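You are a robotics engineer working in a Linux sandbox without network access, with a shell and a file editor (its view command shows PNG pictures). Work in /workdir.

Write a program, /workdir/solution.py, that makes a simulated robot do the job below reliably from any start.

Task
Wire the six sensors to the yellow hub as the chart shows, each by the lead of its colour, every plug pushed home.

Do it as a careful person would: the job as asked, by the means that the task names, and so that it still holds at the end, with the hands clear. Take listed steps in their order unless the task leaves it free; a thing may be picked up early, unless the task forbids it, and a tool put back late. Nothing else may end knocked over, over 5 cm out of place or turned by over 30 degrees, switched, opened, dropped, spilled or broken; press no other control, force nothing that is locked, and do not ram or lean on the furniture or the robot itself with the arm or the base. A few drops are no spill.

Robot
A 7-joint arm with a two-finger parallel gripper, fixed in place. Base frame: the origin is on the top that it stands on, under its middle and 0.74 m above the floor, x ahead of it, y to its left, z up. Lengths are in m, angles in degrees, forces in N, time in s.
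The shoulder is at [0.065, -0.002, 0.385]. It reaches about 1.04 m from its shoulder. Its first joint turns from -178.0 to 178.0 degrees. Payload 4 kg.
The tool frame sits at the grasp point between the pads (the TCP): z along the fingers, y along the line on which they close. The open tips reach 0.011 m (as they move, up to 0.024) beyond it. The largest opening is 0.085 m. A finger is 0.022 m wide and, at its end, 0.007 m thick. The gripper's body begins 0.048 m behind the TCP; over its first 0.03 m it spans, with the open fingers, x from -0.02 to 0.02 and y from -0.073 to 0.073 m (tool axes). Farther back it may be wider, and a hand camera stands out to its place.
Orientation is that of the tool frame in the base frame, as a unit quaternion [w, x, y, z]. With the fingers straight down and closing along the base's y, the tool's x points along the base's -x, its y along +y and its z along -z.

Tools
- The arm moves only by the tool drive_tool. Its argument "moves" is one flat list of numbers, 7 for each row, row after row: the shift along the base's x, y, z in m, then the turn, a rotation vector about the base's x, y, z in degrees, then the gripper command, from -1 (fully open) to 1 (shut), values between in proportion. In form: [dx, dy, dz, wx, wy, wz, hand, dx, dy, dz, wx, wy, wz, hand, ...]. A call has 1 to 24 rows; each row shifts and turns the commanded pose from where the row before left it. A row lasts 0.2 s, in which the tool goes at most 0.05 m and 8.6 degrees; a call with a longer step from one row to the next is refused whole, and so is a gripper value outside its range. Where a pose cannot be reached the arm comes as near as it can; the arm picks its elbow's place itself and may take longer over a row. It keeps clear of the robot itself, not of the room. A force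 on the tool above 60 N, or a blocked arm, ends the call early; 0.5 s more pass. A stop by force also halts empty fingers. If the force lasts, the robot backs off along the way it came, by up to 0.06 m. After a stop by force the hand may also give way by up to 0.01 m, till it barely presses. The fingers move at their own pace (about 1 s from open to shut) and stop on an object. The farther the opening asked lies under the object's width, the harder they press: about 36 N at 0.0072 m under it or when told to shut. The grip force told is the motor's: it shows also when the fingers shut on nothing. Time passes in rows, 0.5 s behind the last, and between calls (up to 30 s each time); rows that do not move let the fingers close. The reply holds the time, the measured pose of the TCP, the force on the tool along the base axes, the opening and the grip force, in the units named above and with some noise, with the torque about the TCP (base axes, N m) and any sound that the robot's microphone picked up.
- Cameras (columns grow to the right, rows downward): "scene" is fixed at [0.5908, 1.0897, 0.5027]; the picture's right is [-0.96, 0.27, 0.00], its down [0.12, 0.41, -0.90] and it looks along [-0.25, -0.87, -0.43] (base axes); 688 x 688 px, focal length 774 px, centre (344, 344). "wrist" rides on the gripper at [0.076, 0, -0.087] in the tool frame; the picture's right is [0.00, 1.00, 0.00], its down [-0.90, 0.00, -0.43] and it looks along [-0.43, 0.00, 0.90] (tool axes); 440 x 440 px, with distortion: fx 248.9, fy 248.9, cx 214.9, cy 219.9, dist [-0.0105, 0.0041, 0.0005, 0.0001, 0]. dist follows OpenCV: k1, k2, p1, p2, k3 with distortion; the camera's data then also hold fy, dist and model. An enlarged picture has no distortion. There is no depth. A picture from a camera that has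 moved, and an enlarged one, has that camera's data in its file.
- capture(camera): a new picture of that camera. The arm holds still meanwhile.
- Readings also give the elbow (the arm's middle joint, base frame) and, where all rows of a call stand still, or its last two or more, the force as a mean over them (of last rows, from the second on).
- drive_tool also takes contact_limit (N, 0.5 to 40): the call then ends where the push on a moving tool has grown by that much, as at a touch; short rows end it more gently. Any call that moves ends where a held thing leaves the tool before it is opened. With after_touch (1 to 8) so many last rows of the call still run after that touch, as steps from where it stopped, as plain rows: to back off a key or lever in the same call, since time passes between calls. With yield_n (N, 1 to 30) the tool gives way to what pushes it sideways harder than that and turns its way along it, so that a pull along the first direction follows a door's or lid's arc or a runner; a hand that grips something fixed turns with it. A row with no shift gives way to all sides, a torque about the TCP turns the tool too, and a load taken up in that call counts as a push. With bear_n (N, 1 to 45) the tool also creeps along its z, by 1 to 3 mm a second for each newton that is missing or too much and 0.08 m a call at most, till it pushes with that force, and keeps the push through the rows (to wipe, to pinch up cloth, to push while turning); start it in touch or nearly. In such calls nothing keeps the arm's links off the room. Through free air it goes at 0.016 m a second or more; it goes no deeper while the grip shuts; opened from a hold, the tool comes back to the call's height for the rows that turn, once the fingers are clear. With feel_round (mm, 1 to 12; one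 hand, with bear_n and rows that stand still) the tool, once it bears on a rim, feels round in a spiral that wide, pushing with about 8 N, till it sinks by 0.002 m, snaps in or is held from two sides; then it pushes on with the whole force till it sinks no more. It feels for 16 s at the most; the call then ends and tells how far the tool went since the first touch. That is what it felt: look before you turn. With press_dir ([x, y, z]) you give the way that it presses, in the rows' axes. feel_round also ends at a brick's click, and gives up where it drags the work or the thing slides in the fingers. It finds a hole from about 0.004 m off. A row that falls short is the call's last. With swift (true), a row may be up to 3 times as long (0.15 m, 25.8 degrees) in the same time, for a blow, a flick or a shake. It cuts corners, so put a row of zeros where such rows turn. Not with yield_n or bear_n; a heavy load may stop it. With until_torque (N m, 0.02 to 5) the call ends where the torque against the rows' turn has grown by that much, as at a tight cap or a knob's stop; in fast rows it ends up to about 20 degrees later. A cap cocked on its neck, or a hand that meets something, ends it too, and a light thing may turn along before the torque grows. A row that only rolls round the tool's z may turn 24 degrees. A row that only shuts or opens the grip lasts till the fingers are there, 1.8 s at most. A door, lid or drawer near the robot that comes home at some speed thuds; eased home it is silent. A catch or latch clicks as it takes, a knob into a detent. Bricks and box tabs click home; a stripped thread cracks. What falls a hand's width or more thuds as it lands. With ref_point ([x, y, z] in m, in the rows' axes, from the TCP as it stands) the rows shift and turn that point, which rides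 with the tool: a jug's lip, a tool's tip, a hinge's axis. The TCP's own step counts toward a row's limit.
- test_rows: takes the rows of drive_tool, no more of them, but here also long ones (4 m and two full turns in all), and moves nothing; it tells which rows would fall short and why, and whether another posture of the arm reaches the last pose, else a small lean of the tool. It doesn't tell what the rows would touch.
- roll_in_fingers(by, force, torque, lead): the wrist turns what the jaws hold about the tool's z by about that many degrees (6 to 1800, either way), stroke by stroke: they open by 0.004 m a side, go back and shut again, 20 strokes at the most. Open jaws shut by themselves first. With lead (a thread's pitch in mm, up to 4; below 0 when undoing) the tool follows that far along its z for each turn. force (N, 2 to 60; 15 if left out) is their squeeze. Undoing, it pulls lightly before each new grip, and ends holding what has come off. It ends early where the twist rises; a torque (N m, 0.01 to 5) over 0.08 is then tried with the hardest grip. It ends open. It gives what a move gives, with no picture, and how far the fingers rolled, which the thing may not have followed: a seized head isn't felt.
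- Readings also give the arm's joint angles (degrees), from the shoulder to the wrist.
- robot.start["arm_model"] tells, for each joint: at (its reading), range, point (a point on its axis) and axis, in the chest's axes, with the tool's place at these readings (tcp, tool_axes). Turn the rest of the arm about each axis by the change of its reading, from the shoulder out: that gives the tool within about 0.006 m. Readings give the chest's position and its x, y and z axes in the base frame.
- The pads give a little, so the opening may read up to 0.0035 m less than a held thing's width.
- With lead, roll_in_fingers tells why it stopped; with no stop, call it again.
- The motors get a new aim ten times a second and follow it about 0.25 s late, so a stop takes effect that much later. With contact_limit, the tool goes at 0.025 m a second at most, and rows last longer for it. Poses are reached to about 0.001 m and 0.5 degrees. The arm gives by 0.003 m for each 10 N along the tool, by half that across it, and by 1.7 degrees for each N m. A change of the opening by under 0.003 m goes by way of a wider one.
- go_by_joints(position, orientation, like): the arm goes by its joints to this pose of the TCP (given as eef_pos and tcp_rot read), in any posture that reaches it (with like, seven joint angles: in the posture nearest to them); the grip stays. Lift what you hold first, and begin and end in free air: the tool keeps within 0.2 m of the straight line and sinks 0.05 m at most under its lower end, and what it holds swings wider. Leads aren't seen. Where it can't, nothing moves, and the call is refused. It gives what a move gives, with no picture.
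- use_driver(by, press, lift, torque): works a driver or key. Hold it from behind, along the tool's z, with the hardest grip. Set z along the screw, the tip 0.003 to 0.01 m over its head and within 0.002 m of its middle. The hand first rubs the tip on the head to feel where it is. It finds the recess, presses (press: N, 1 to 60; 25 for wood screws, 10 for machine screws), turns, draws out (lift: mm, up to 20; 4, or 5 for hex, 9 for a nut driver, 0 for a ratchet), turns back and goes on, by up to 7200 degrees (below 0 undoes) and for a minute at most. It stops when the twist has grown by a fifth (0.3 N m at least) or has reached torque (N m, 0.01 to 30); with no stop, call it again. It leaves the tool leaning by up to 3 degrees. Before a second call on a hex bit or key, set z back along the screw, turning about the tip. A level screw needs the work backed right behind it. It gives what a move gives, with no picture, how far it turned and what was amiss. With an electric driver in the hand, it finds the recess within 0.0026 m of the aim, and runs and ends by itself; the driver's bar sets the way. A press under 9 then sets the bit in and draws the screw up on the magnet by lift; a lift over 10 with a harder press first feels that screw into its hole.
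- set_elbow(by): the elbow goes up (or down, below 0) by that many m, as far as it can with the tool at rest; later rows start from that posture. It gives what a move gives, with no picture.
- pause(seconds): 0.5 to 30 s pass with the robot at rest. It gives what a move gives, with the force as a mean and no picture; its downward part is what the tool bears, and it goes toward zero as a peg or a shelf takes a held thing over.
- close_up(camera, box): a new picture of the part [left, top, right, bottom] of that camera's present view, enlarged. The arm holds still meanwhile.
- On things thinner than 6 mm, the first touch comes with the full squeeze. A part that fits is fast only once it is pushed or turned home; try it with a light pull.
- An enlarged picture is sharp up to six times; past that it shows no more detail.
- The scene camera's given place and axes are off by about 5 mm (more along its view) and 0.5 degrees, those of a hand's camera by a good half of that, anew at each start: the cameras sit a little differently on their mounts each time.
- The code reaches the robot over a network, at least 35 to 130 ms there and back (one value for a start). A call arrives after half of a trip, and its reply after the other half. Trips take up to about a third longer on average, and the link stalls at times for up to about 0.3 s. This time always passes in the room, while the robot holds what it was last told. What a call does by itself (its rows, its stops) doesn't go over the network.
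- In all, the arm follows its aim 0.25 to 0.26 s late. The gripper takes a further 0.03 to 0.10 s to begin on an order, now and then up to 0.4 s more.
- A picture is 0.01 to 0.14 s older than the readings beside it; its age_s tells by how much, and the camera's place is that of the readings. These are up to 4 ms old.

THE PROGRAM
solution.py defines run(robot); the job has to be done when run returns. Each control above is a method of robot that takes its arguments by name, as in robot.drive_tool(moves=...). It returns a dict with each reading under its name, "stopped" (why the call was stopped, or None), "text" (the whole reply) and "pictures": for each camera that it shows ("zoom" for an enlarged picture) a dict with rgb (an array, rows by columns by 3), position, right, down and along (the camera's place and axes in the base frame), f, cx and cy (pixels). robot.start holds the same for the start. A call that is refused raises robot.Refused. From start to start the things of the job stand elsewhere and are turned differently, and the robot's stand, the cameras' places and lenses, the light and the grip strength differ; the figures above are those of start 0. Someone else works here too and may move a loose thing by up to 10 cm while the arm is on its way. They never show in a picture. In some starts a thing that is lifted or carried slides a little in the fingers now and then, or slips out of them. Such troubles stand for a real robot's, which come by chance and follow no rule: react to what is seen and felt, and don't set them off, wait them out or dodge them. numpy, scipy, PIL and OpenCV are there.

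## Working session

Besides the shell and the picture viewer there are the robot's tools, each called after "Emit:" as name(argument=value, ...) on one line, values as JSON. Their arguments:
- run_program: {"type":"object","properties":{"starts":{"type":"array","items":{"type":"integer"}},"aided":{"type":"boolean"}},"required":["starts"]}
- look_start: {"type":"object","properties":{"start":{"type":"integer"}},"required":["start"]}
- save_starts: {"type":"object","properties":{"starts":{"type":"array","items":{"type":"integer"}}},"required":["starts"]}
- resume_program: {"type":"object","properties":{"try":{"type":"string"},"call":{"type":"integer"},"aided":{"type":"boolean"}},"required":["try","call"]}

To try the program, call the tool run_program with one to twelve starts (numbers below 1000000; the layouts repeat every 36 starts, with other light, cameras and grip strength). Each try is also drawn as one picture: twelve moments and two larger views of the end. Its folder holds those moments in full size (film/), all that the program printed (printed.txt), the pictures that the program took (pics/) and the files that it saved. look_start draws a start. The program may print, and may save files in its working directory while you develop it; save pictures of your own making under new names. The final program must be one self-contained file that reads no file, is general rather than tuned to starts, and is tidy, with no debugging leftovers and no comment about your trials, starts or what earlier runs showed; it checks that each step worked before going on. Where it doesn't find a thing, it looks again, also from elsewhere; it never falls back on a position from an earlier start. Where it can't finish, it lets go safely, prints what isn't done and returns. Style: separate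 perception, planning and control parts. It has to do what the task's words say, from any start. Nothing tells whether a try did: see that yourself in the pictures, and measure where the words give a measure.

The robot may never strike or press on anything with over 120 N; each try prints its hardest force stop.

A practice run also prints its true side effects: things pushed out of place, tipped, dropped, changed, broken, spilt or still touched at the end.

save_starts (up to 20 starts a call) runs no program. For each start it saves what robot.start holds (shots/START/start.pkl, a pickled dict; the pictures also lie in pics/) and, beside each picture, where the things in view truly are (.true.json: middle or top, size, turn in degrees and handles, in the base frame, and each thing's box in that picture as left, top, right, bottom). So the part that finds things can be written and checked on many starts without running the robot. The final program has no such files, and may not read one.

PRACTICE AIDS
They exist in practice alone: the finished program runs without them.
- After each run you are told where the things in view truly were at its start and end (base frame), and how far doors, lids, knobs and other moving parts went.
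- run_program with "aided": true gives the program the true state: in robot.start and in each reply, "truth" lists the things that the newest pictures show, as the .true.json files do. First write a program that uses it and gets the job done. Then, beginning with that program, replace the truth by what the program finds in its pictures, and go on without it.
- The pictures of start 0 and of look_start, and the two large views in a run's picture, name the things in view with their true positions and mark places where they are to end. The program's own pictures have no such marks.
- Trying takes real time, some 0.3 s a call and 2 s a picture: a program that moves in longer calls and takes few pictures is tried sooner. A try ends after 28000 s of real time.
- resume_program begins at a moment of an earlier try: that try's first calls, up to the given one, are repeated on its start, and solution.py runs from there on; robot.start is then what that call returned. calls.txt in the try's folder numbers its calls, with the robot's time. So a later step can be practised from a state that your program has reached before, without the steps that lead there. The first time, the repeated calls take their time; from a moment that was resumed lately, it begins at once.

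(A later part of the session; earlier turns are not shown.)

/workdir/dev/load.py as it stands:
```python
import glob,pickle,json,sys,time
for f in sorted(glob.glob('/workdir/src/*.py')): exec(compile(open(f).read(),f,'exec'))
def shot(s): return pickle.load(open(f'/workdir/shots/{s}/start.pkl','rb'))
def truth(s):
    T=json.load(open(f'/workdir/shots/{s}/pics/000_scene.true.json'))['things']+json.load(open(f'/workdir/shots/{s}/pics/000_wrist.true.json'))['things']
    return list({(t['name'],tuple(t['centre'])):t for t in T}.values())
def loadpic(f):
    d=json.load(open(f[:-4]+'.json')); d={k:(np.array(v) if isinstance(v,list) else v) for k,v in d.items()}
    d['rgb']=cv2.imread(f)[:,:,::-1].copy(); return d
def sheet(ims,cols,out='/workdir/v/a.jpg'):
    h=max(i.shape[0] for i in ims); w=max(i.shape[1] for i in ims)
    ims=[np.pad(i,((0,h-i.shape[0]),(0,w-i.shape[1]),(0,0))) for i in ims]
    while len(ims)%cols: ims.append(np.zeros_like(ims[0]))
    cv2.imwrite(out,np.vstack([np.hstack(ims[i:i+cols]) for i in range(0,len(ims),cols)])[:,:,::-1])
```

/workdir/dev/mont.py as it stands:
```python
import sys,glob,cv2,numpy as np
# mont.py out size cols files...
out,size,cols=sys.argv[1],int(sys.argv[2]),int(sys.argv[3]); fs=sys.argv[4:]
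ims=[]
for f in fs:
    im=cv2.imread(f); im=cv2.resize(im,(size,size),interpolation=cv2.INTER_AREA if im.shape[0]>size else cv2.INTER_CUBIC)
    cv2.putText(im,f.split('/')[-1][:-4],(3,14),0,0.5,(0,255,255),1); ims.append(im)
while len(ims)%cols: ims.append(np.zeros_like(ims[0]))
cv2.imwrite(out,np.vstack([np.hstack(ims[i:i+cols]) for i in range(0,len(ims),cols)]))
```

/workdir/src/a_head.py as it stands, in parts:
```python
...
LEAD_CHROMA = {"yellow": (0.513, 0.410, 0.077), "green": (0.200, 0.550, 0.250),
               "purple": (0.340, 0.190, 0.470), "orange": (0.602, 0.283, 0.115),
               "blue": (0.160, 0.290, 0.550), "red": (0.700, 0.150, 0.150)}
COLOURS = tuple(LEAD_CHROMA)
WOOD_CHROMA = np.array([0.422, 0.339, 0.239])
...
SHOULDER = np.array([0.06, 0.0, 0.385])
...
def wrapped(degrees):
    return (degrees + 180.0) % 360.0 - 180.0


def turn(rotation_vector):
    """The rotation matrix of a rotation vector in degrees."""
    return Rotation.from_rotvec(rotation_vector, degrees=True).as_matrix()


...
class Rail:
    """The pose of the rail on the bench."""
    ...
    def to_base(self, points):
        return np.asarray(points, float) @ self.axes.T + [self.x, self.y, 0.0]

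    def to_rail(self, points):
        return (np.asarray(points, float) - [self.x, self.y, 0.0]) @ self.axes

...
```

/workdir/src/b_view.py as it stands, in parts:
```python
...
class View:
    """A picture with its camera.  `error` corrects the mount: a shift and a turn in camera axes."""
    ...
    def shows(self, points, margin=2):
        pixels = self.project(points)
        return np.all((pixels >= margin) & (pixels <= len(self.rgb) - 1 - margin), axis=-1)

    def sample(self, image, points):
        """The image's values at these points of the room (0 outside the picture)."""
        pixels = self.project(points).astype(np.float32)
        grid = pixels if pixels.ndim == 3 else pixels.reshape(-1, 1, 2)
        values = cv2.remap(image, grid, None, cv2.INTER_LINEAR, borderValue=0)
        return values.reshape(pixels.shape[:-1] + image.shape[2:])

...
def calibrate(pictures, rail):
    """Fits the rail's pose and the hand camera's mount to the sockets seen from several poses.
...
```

View /workdir/v/a.jpg

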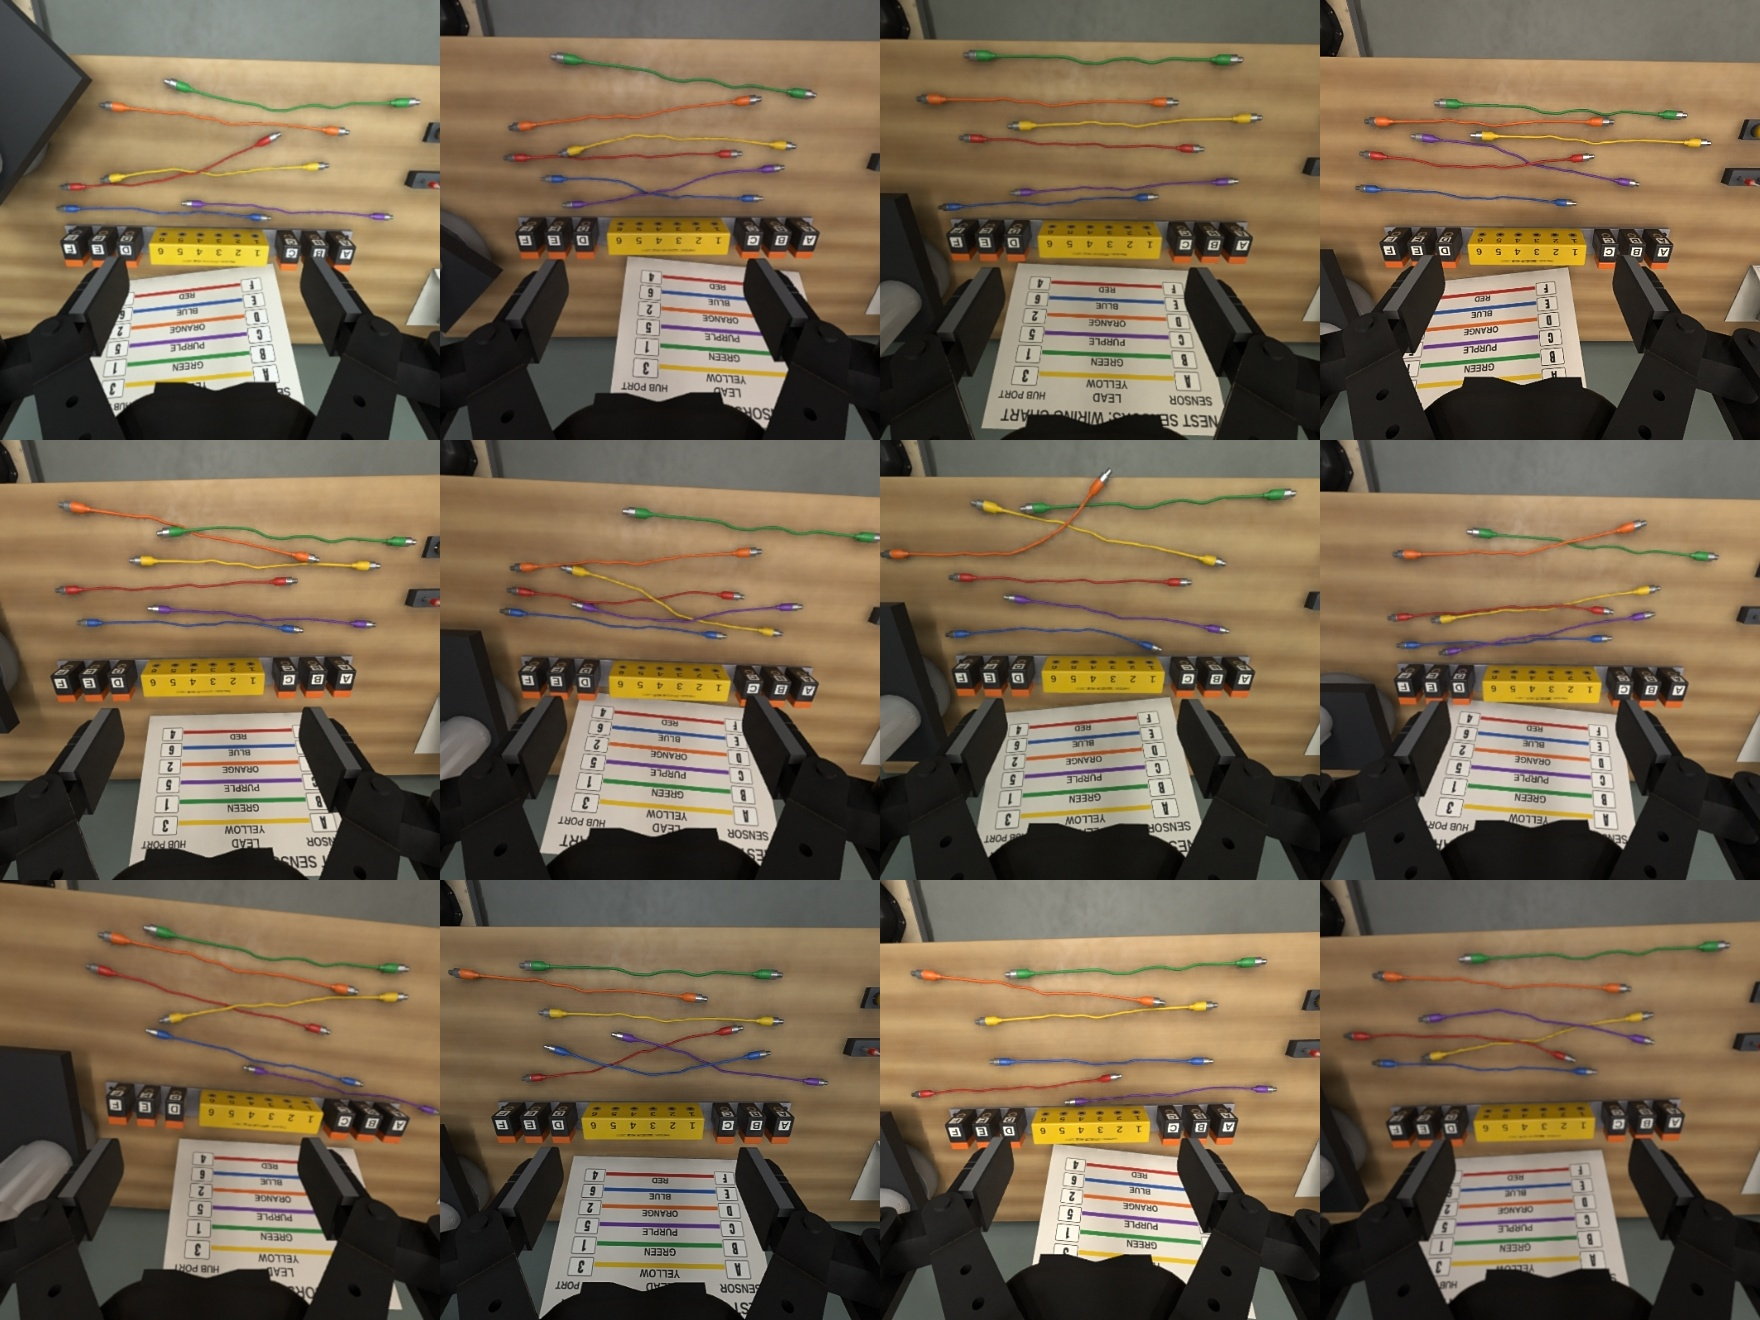

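View /workdir/v/b.jpg

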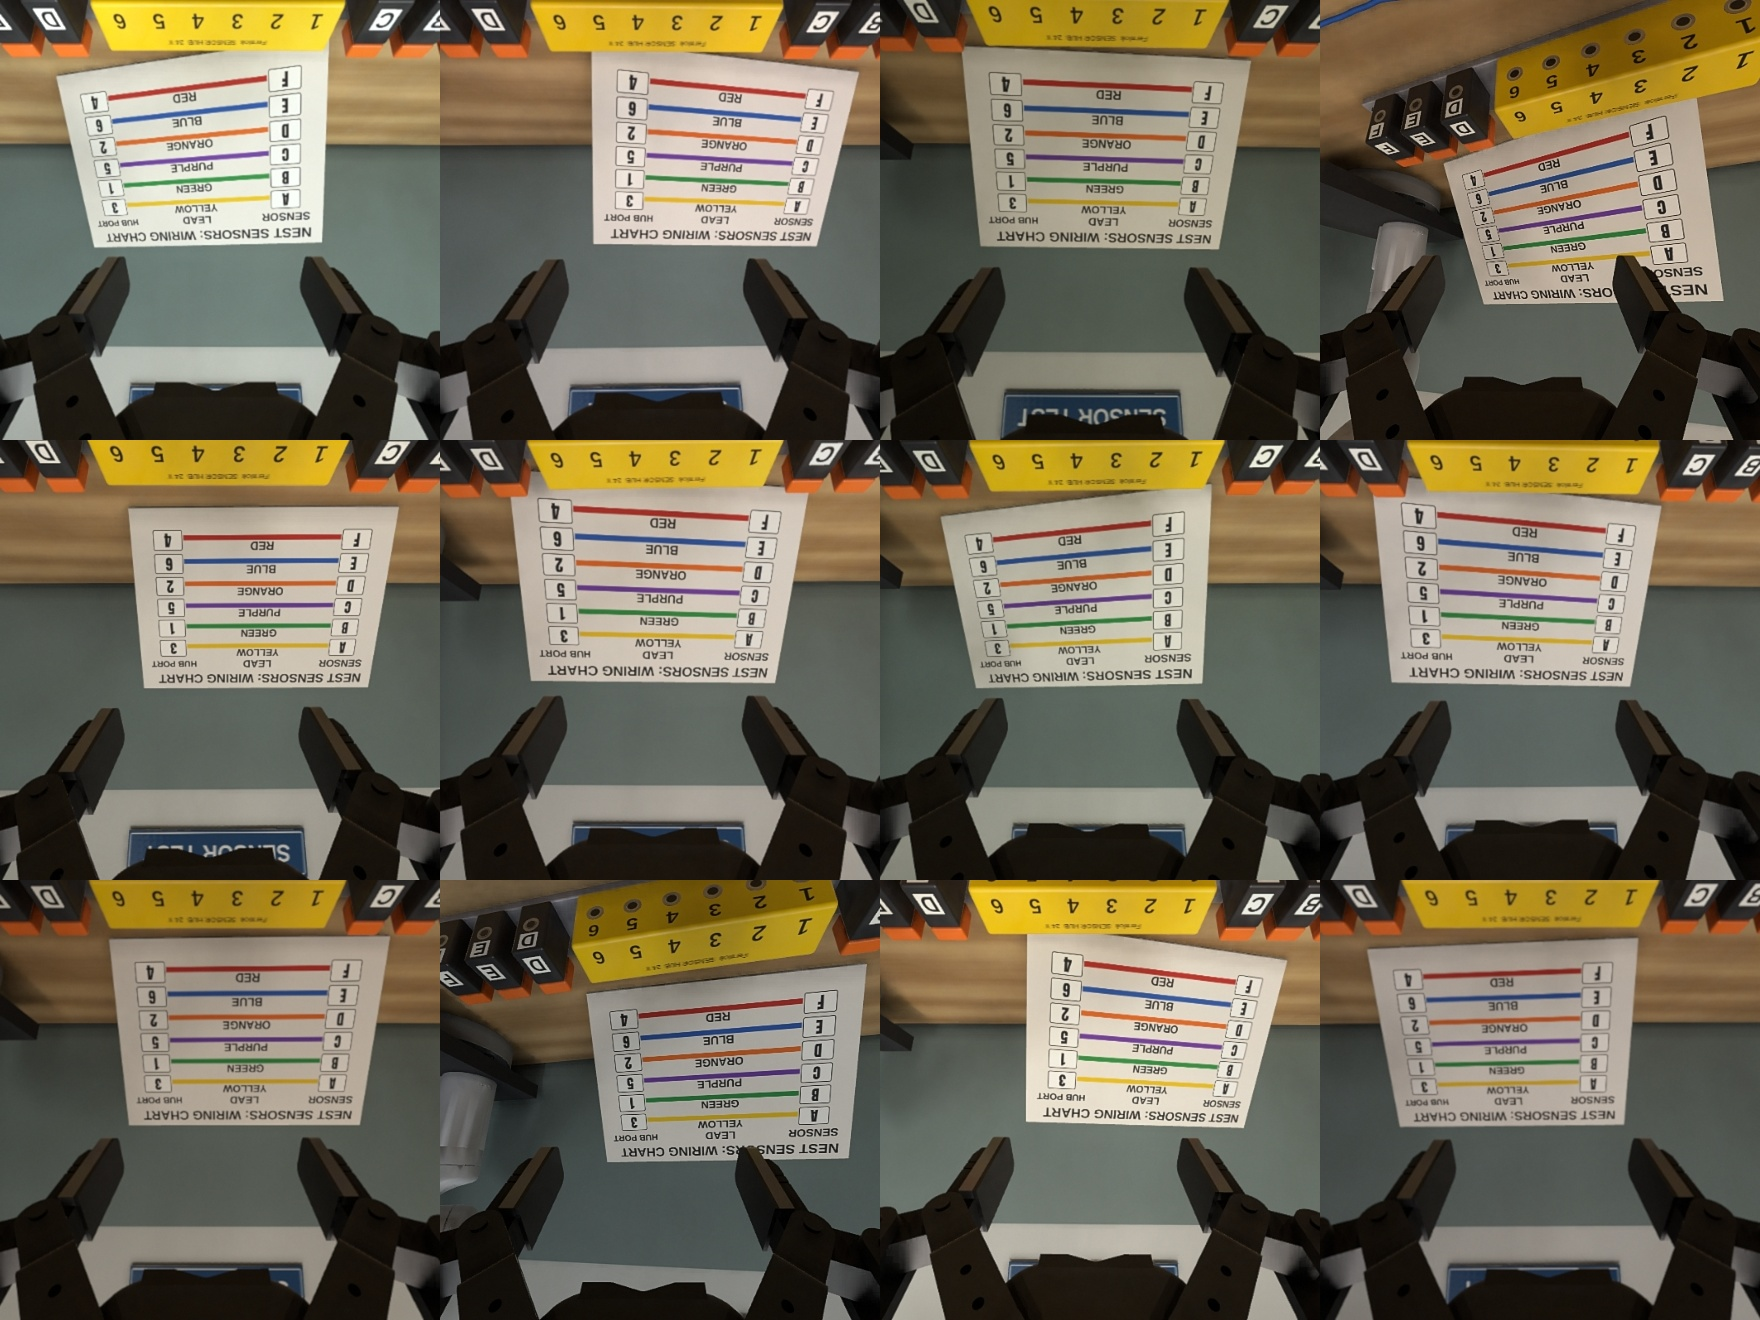

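View /workdir/v/c.jpg

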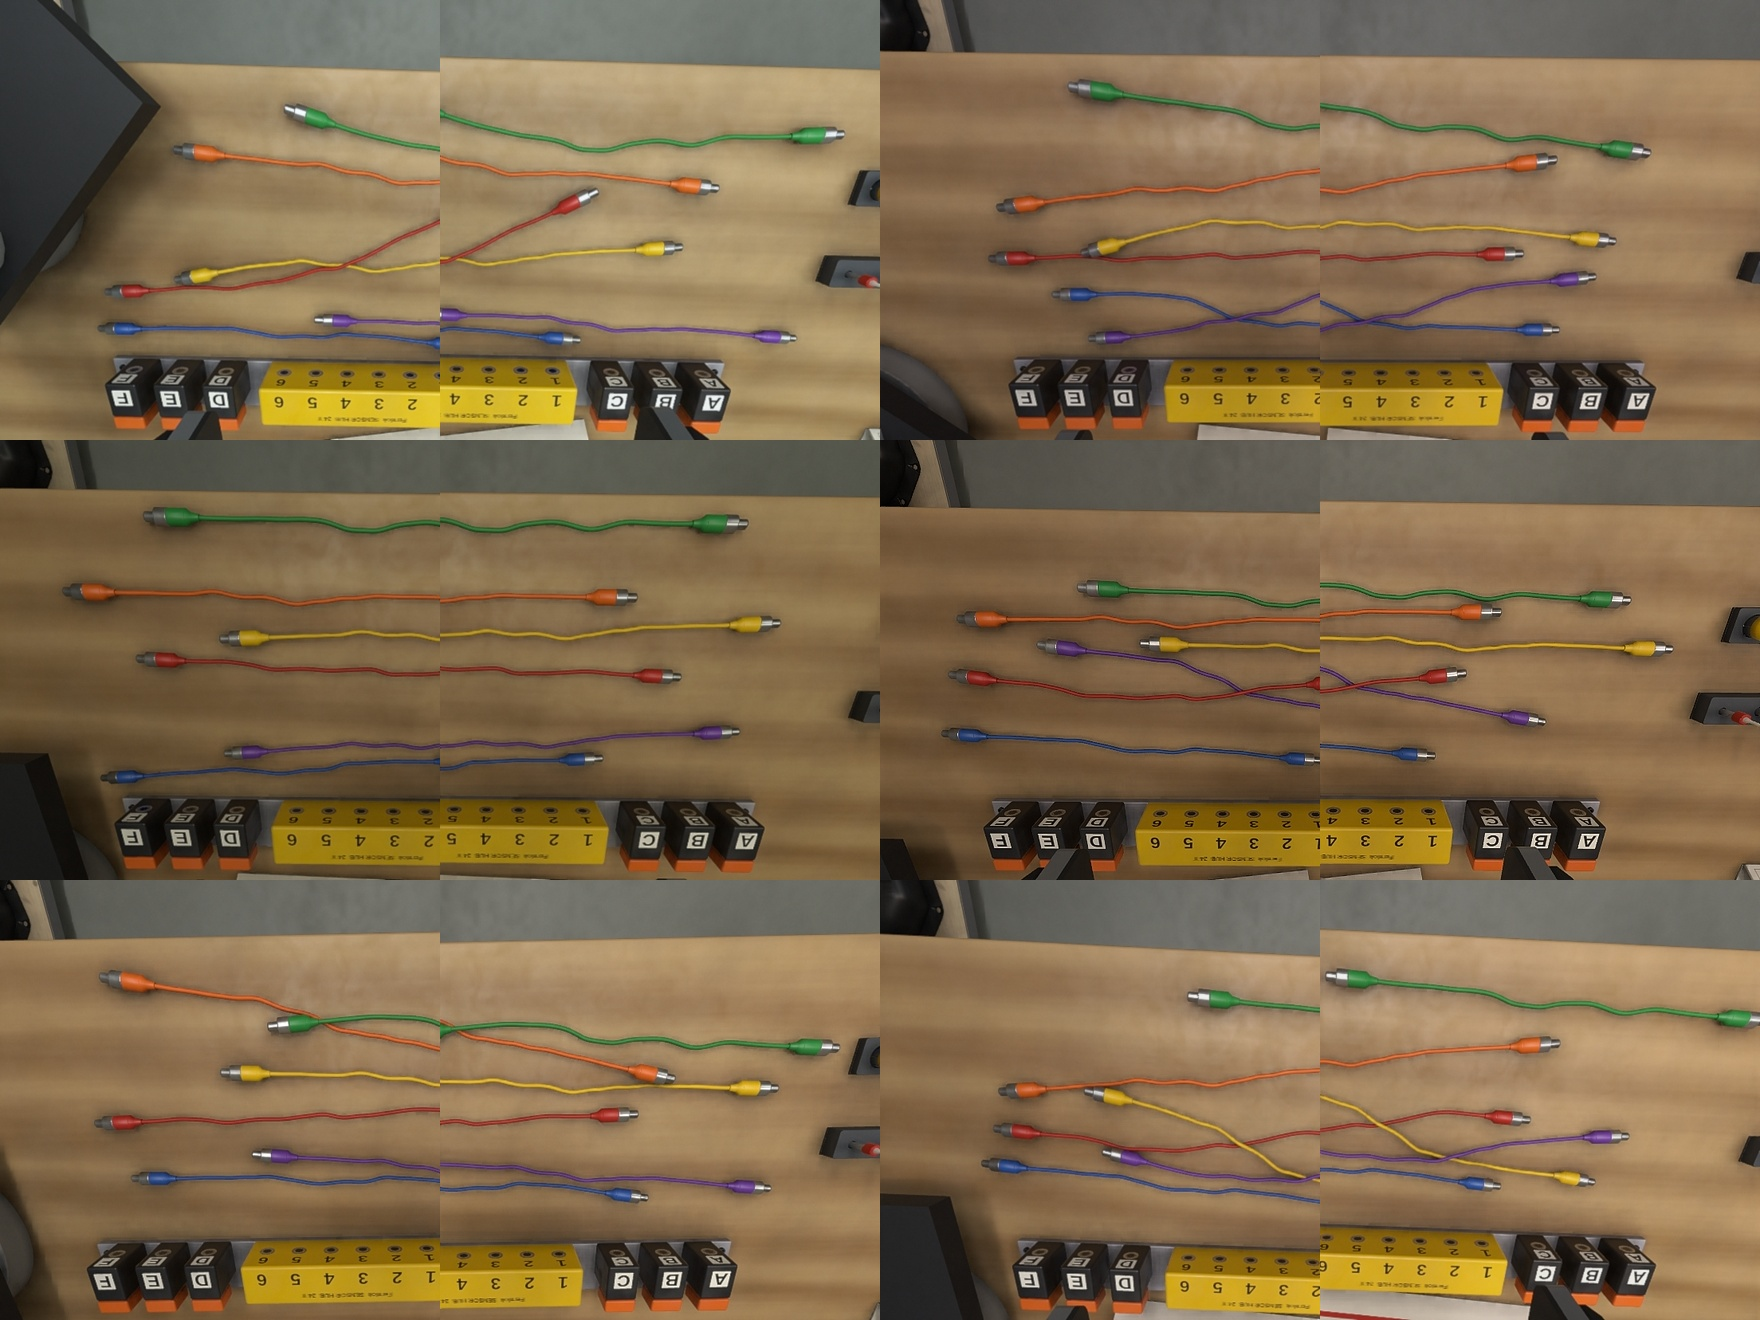

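```bash
cd /workdir && cat > /tmp/a.py <<'E'
exec(open('/workdir/dev/load.py').read())
R=pickle.load(open('dev/rails.pkl','rb'))
print(type(R), R[0] if not isinstance(R,dict) else R[0])
print([ (t['name'],t['centre']) for t in truth(0)][:30])
print(truth(0)[0])
S=[0,1,4,7,12,14,15,17,19,24,29,33]
cal={}
for s in S:
    D=pickle.load(open(f'/workdir/runs/007_start{s}/data.pkl','rb'))
    r,e,ok=calibrate(D['pics'],Rail(*D['rail'])); cal[s]=((r.x,r.y,r.yaw),e)
    print(s,np.round([r.x,r.y,r.yaw],3),np.round(R[s],3))
pickle.dump(cal,open('dev/cal.pkl','wb'))
E
python3 /tmp/a.py
```

```text
<class 'dict'> (np.float64(0.4449986999474013), np.float64(0.16332157113835455), np.float64(46.39958398780394))
[('yellow lead', [0.361, 0.24, 0.003]), ('yellow plug', [0.493, 0.395, 0.008]), ('yellow plug', [0.23, 0.084, 0.008]), ('green lead', [0.368, 0.428, 0.003]), ('green plug', [0.507, 0.577, 0.008]), ('green plug', [0.209, 0.302, 0.008]), ('purple lead', [0.535, 0.299, 0.003]), ('purple plug', [0.685, 0.437, 0.008]), ('purple plug', [0.382, 0.162, 0.008]), ('orange lead', [0.309, 0.326, 0.003]), ('orange plug', [0.463, 0.46, 0.008]), ('orange plug', [0.152, 0.194, 0.008]), ('blue lead', [0.353, 0.103, 0.003]), ('blue plug', [0.502, 0.242, 0.008]), ('blue plug', [0.205, -0.039, 0.008]), ('red lead', [0.304, 0.173, 0.004])]
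{'name': 'yellow lead', 'centre': [0.361, 0.24, 0.003], 'corners': [[0.243, 0.104, 0.008], [0.243, 0.104, 0.008], [0.478, 0.376, 0.008], [0.478, 0.376, 0.008]], 'top_z': 0.008, 'box': [21, 222, 193, 326]}
0 [ 0.446  0.148 45.032] [ 0.445  0.163 46.4  ]
1 [ 4.32000e-01 -3.04000e-01  3.14939e+02] [ 3.98000e-01 -2.95000e-01  3.15525e+02]
4 [0.47  0.141 0.05 ] [0.461 0.125 0.313]
7 [0.52  0.24  0.043] [0.533 0.256 0.869]
12 [ 0.52 -0.01 -0.  ] [ 0.541 -0.031 -1.134]
14 [0.471 0.14  0.04 ] [0.443 0.138 2.781]
15 [0.471 0.091 0.154] [0.454 0.071 0.045]
17 [ 1.41000e-01 -4.70000e-01  2.69981e+02] [ 1.43000e-01 -4.55000e-01  2.70912e+02]
19 [ 0.469  0.141 -0.05 ] [0.381 0.106 4.789]
24 [0.52  0.24  0.067] [0.542 0.225 0.427]
29 [0.521 0.19  0.105] [ 0.53   0.197 -1.499]
33 [0.521 0.09  0.022] [ 0.527  0.089 -1.146]
```

```bash
cd /workdir && cat > /tmp/a.py <<'E'
exec(open('/workdir/dev/load.py').read())
R=pickle.load(open('dev/rails.pkl','rb')); cal=pickle.load(open('dev/cal.pkl','rb'))
out={}
for s in range(36):
    x,y,yaw=cal[s][0] if s in cal else R[s]
    yw=round(wrapped(yaw)/15)*15
    p=turn([0,0,-yw])@[x,y,0]; q=[round((p[0]-0.02)/0.05)*0.05+0.02,round((p[1]+0.01)/0.05)*0.05-0.01,0]
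    r=Rail(*(turn([0,0,yw])@q)[:2],yw); out[s]=(r.x,r.y,r.yaw)
    L={}
    for t in truth(s):
        if t['name'].endswith('plug'): L.setdefault(t['name'][:3],[]).append(r.to_rail(t['centre']))
    near=[f"{k}:"+"/".join(f"({p[0]*100:.0f},{p[1]*1000:.0f})" for p in sorted(v,key=lambda p:p[0])) for k,v in L.items() if min(p[1] for p in v)<0.066]
    far=max(np.linalg.norm((r.to_base(p)-SHOULDER)[:2]) for v in L.values() for p in v); nr=min(np.linalg.norm((r.to_base(p)-SHOULDER)[:2]) for v in L.values() for p in v)
    print(s,yw,np.round(q[:2],2),np.round((p-q)[:2]*1000),f'{nr:.2f}-{far:.2f}',*near)
pickle.dump(out,open('dev/rails2.pkl','wb'))
E
python3 /tmp/a.py
```

```text
0 45 [ 0.42 -0.21] [-0. -0.] 0.15-0.76 pur:(-4,54)/(37,35) blu:(-30,37)/(11,26)
1 -45 [0.52 0.09] [0. 0.] 0.28-0.77 pur:(-19,27)/(21,105) blu:(-23,83)/(18,41)
2 0 [0.47 0.14] [-14. -23.] 0.25-0.85
3 0 [0.47 0.19] [11.  1.] 0.27-0.76 yel:(-17,52)/(24,66)
4 0 [0.47 0.14] [0. 1.] 0.19-0.76 pur:(-16,59)/(25,87) blu:(-31,25)/(9,52)
5 0 [0.47 0.24] [-12.  -9.] 0.33-0.85 yel:(-4,11)/(35,121) pur:(-4,100)/(36,19) blu:(-32,76)/(8,42)
6 0 [0.47 0.14] [3. 4.] 0.23-0.84 blu:(-32,71)/(9,27)
7 0 [0.52 0.24] [0. 0.] 0.35-0.89 blu:(-33,86)/(8,58)
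8 0 [0.47 0.24] [-13.  11.] 0.34-0.90 pur:(0,94)/(39,13) blu:(-20,31)/(21,32)
9 0 [0.52 0.14] [ 2. 24.] 0.21-0.85 yel:(-4,26)/(36,81) blu:(-34,32)/(7,76)
10 0 [0.52 0.14] [ 5. 10.] 0.32-0.83 pur:(-5,27)/(35,46)
11 0 [0.47 0.24] [-15. -15.] 0.32-0.84 pur:(-6,165)/(31,36) blu:(-25,37)/(15,51)
12 0 [ 0.52 -0.01] [0. 0.] 0.24-0.85 blu:(-23,81)/(18,60)
13 0 [0.47 0.19] [ 25. -19.] 0.32-0.91 pur:(3,114)/(43,14) blu:(-18,33)/(23,34)
14 0 [0.47 0.14] [1. 0.] 0.25-0.85 blu:(-32,95)/(9,64)
15 0 [0.47 0.09] [1. 1.] 0.17-0.80 pur:(-17,119)/(23,60) blu:(-30,46)/(10,20)
16 0 [0.52 0.24] [12.  8.] 0.43-0.83 pur:(-7,118)/(33,35) blu:(-17,73)/(24,26)
17 -90 [0.47 0.14] [-0.  1.] 0.22-0.83 pur:(-20,29)/(20,113) blu:(-29,42)/(12,63)
18 0 [0.42 0.24] [ 20. -14.] 0.25-0.88 pur:(1,36)/(42,2) blu:(-32,9)/(8,55)
19 0 [0.47 0.14] [-1.  1.] 0.32-0.82 pur:(-1,48)/(39,-12) blu:(-21,106)/(20,39)
20 0 [0.52 0.19] [-23. -14.] 0.27-0.85 pur:(-7,36)/(33,131) blu:(-32,44)/(8,119)
21 0 [0.47 0.14] [10.  3.] 0.29-0.76 blu:(-19,42)/(22,50)
22 0 [0.52 0.09] [-14. -13.] 0.22-0.85 blu:(-28,29)/(13,69)
23 0 [0.47 0.14] [-12.  -2.] 0.30-0.83 pur:(-5,37)/(36,42) blu:(-17,46)/(23,51)
24 0 [0.52 0.24] [-0.  0.] 0.45-0.87 pur:(-4,137)/(36,46)
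25 0 [0.52 0.24] [-8. -6.] 0.32-0.87 blu:(-34,59)/(7,48)
26 0 [0.47 0.14] [-2.  7.] 0.27-0.77 pur:(-15,105)/(25,49) blu:(-24,75)/(17,37)
27 0 [0.47 0.24] [-17. -12.] 0.29-0.85 pur:(-17,60)/(24,110) blu:(-31,32)/(10,77)
28 0 [0.52 0.24] [-14. -14.] 0.35-0.85 blu:(-26,41)/(15,71)
29 0 [0.52 0.19] [1. 0.] 0.41-0.88 pur:(-3,10)/(38,31)
30 0 [0.47 0.14] [4. 3.] 0.24-0.84 blu:(-32,80)/(9,40)
31 0 [0.47 0.19] [-15. -12.] 0.26-0.87 pur:(-19,17)/(22,77) blu:(-30,47)/(10,85)
32 0 [0.47 0.24] [-7.  2.] 0.32-0.88 blu:(-27,47)/(14,53)
33 0 [0.52 0.09] [1. 0.] 0.24-0.86
34 0 [0.52 0.09] [-15.  -9.] 0.20-0.89 pur:(-21,42)/(20,77) blu:(-30,25)/(11,22)
35 0 [0.52 0.14] [ -8. -18.] 0.34-0.88 pur:(-5,17)/(36,38)
```

```bash
cd /workdir && cat > /tmp/a.py <<'E'
exec(open('/workdir/dev/load.py').read())
cal=pickle.load(open('dev/cal.pkl','rb'))
plot=np.full((800,800,3),255,np.uint8); plot2=plot.copy()
for s in cal:
    D=pickle.load(open(f'/workdir/runs/007_start{s}/data.pkl','rb')); rail=Rail(*cal[s][0])
    v=View(D['survey'],cal[s][1])
    g=np.stack(np.meshgrid(np.linspace(-.25,.3,40),np.linspace(.03,.25,20),[0]),-1).reshape(-1,3)
    w=np.median(v.sample(v.rgb.astype(np.float32),rail.to_base(g)),0)
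    gain=WOOD_CHROMA/w
    print(s,w,(w/w.sum()).round(3))
    for z in D['zooms']:
        v=View(z,cal[s][1]); im=cv2.GaussianBlur(v.rgb.astype(np.float32),(0,0),0.7)
        g=np.stack(np.meshgrid(np.linspace(-.3,.36,500),np.linspace(.02,.27,200),[0]),-1).reshape(-1,3)
        g=rail.to_base(g); g=g[v.shows(g)][:32000]
        px=v.sample(im,g)
        for P,x in((plot,px*gain),(plot2,px)):
            c=x/x.sum(1,keepdims=True)
            X=((c[:,0]-c[:,1])*700+330).astype(int).clip(0,799); Y=(750-c[:,2]*1100).astype(int).clip(0,799)
            P[Y,X]=px
sheet([plot,plot2],2)
E
python3 /tmp/a.py
```

```text
0 [180.36719 154.03564 112.56445] [0.404 0.345 0.252]
1 [149.43066 118.76416  88.51758] [0.419 0.333 0.248]
4 [138.05322  109.85205   74.492676] [0.428 0.341 0.231]
7 [162.0459   125.17578   88.606445] [0.431 0.333 0.236]
12 [160.5039   127.453125  92.82129 ] [0.422 0.335 0.244]
14 [153.21045 121.92383  89.09473] [0.421 0.335 0.245]
15 [148.70312 122.22949  86.26074] [0.416 0.342 0.241]
17 [159.5625  128.33594  94.04883] [0.418 0.336 0.246]
19 [145.79004 114.08887  79.6792 ] [0.429 0.336 0.235]
24 [122.93945 100.97998  76.     ] [0.41  0.337 0.253]
29 [187.95312  152.08203  107.365234] [0.42 0.34 0.24]
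33 [136.56348 106.43848  77.37891] [0.426 0.332 0.242]
```

View /workdir/v/a.jpg

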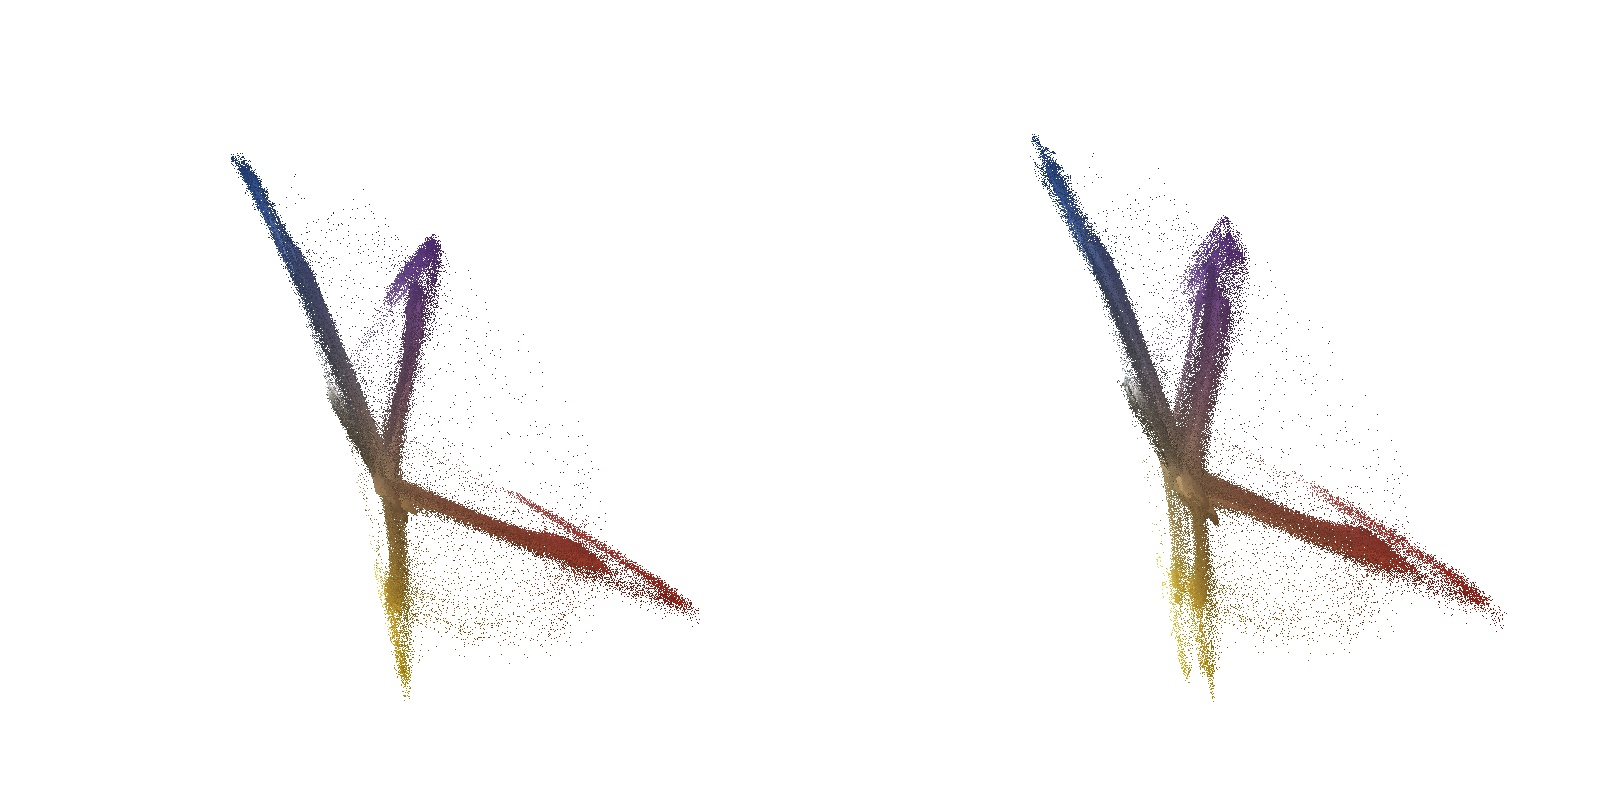

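```bash
cd /workdir && cat > /tmp/a.py <<'E'
exec(open('/workdir/dev/load.py').read())
cal=pickle.load(open('dev/cal.pkl','rb'))
acc={}
for s in cal:
    D=pickle.load(open(f'/workdir/runs/007_start{s}/data.pkl','rb')); rail=Rail(*cal[s][0])
    v=View(D['survey'],cal[s][1])
    g=np.stack(np.meshgrid(np.linspace(-.25,.3,40),np.linspace(.03,.25,20),[0]),-1).reshape(-1,3)
    w=np.median(v.sample(v.rgb.astype(np.float32),rail.to_base(g)),0); gain=WOOD_CHROMA/w
    for z in D['zooms']:
        v=View(z,cal[s][1]); im=cv2.GaussianBlur(v.rgb.astype(np.float32),(0,0),0.7)
        g=np.stack(np.meshgrid(np.linspace(-.3,.36,700),np.linspace(.02,.27,280),[0]),-1)[:,:,0]
        x=v.sample(im,rail.to_base(g)).reshape(-1,3)*gain; x=x[x.sum(1)>0.3]
        c=x/x.sum(1,keepdims=True); o=c-WOOD_CHROMA
        ref=np.array([LEAD_CHROMA[k] for k in COLOURS])-WOOD_CHROMA; n=np.linalg.norm(ref,axis=1)
        k=np.argmax(o@ref.T/n,1); sh=(o*ref[k]).sum(1)/n[k]**2
        for i,name in enumerate(COLOURS):
            m=(k==i)&(sh>0.55)
            acc.setdefault(name,[]).append(np.c_[c[m],x[m].sum(1),sh[m]])
for k,a in acc.items():
    a=np.vstack(a); print(k,len(a),np.median(a,0).round(3),np.percentile(a[:,4],[10,50,75,95]).round(2),np.percentile(a[:,3],[2,50,98]).round(2))
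E
python3 /tmp/a.py; ls runs/006_start3/pics | head -60; sed -n 1,60p runs/006_start3/calls.txt | cut -c1-150
```

```text
yellow 39762 [0.481 0.388 0.132 0.988 0.66 ] [0.58 0.66 0.74 1.05] [0.61 0.99 1.27]
green 19573 [0.266 0.48  0.252 0.649 0.684] [0.59 0.68 0.75 0.96] [0.41 0.65 0.88]
purple 32245 [0.359 0.239 0.403 0.693 0.704] [0.59 0.7  0.78 0.93] [0.5  0.69 0.97]
orange 39097 [0.556 0.292 0.151 0.832 0.74 ] [0.61 0.74 0.84 1.1 ] [0.51 0.83 1.08]
blue 29723 [0.253 0.302 0.445 0.629 0.656] [0.58 0.66 0.74 0.91] [0.46 0.63 0.9 ]
red 19866 [0.596 0.228 0.173 0.604 0.62 ] [0.56 0.62 0.74 0.9 ] [0.43 0.6  0.78]
000_scene.json
000_scene.png
000_wrist.json
000_wrist.png
075_zoom.json
075_zoom.png
094_zoom.json
094_zoom.png
1 5.3 s drive_tool
2 6.2 s drive_tool
3 7.4 s drive_tool
4 8.6 s drive_tool
5 9.7 s drive_tool
6 12.5 s drive_tool
7 15.1 s drive_tool
8 15.8 s drive_tool
9 18.4 s drive_tool
10 20.0 s drive_tool
11 21.0 s drive_tool
12 23.6 s drive_tool
13 25.2 s drive_tool
14 26.1 s drive_tool
15 26.9 s drive_tool
16 27.7 s drive_tool
17 30.2 s drive_tool
18 31.8 s drive_tool
19 33.0 s drive_tool
20 33.8 s drive_tool
21 34.5 s drive_tool
22 35.3 s drive_tool
23 37.9 s drive_tool
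24 39.5 s drive_tool
25 40.6 s drive_tool
26 41.4 s drive_tool
27 42.2 s drive_tool
28 44.8 s drive_tool
29 46.4 s drive_tool
30 47.5 s drive_tool
31 48.3 s drive_tool
32 50.9 s drive_tool
33 52.5 s drive_tool
34 53.6 s drive_tool
35 54.4 s drive_tool
36 57.0 s drive_tool
37 58.6 s drive_tool
38 59.8 s drive_tool
39 60.5 s drive_tool
40 61.3 s drive_tool
41 62.1 s drive_tool
42 64.7 s drive_tool
43 66.2 s drive_tool
44 67.4 s drive_tool
45 68.2 s drive_tool
46 69.0 s drive_tool
47 71.5 s drive_tool
48 73.9 s drive_tool
49 75.8 s drive_tool
50 76.6 s drive_tool
51 77.4 s drive_tool
52 78.1 s drive_tool
53 78.9 s drive_tool
54 79.7 s drive_tool
55 82.2 s drive_tool
56 83.8 s drive_tool
57 85.0 s drive_tool
58 85.8 s drive_tool
59 89.3 s drive_tool
60 89.4 s close_up
```

```bash
cd /workdir && ls runs/00[3456]_start3/pics/*.png | grep -v 000_; python3 dev/mont.py v/a.jpg 440 4 $(ls runs/00[45]_start3/pics/*zoom.png | head -12)
```

```text
runs/003_start3/pics/002_wrist.png
runs/003_start3/pics/004_wrist.png
runs/003_start3/pics/005_zoom.png
runs/003_start3/pics/008_wrist.png
runs/003_start3/pics/009_zoom.png
runs/003_start3/pics/011_wrist.png
runs/003_start3/pics/014_wrist.png
runs/003_start3/pics/016_wrist.png
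runs/003_start3/pics/019_wrist.png
runs/003_start3/pics/020_zoom.png
runs/003_start3/pics/021_zoom.png
runs/004_start3/pics/006_wrist.png
runs/004_start3/pics/010_wrist.png
runs/004_start3/pics/013_wrist.png
runs/004_start3/pics/015_wrist.png
runs/004_start3/pics/017_wrist.png
runs/004_start3/pics/018_zoom.png
runs/004_start3/pics/019_scene.png
runs/004_start3/pics/021_scene.png
runs/004_start3/pics/024_wrist.png
runs/004_start3/pics/025_zoom.png
runs/004_start3/pics/026_scene.png
runs/004_start3/pics/027_zoom.png
runs/005_start3/pics/024_zoom.png
runs/005_start3/pics/025_zoom.png
runs/005_start3/pics/027_zoom.png
runs/005_start3/pics/028_zoom.png
runs/005_start3/pics/046_zoom.png
runs/005_start3/pics/047_zoom.png
runs/005_start3/pics/058_zoom.png
runs/005_start3/pics/059_zoom.png
runs/006_start3/pics/075_zoom.png
runs/006_start3/pics/094_zoom.png
```

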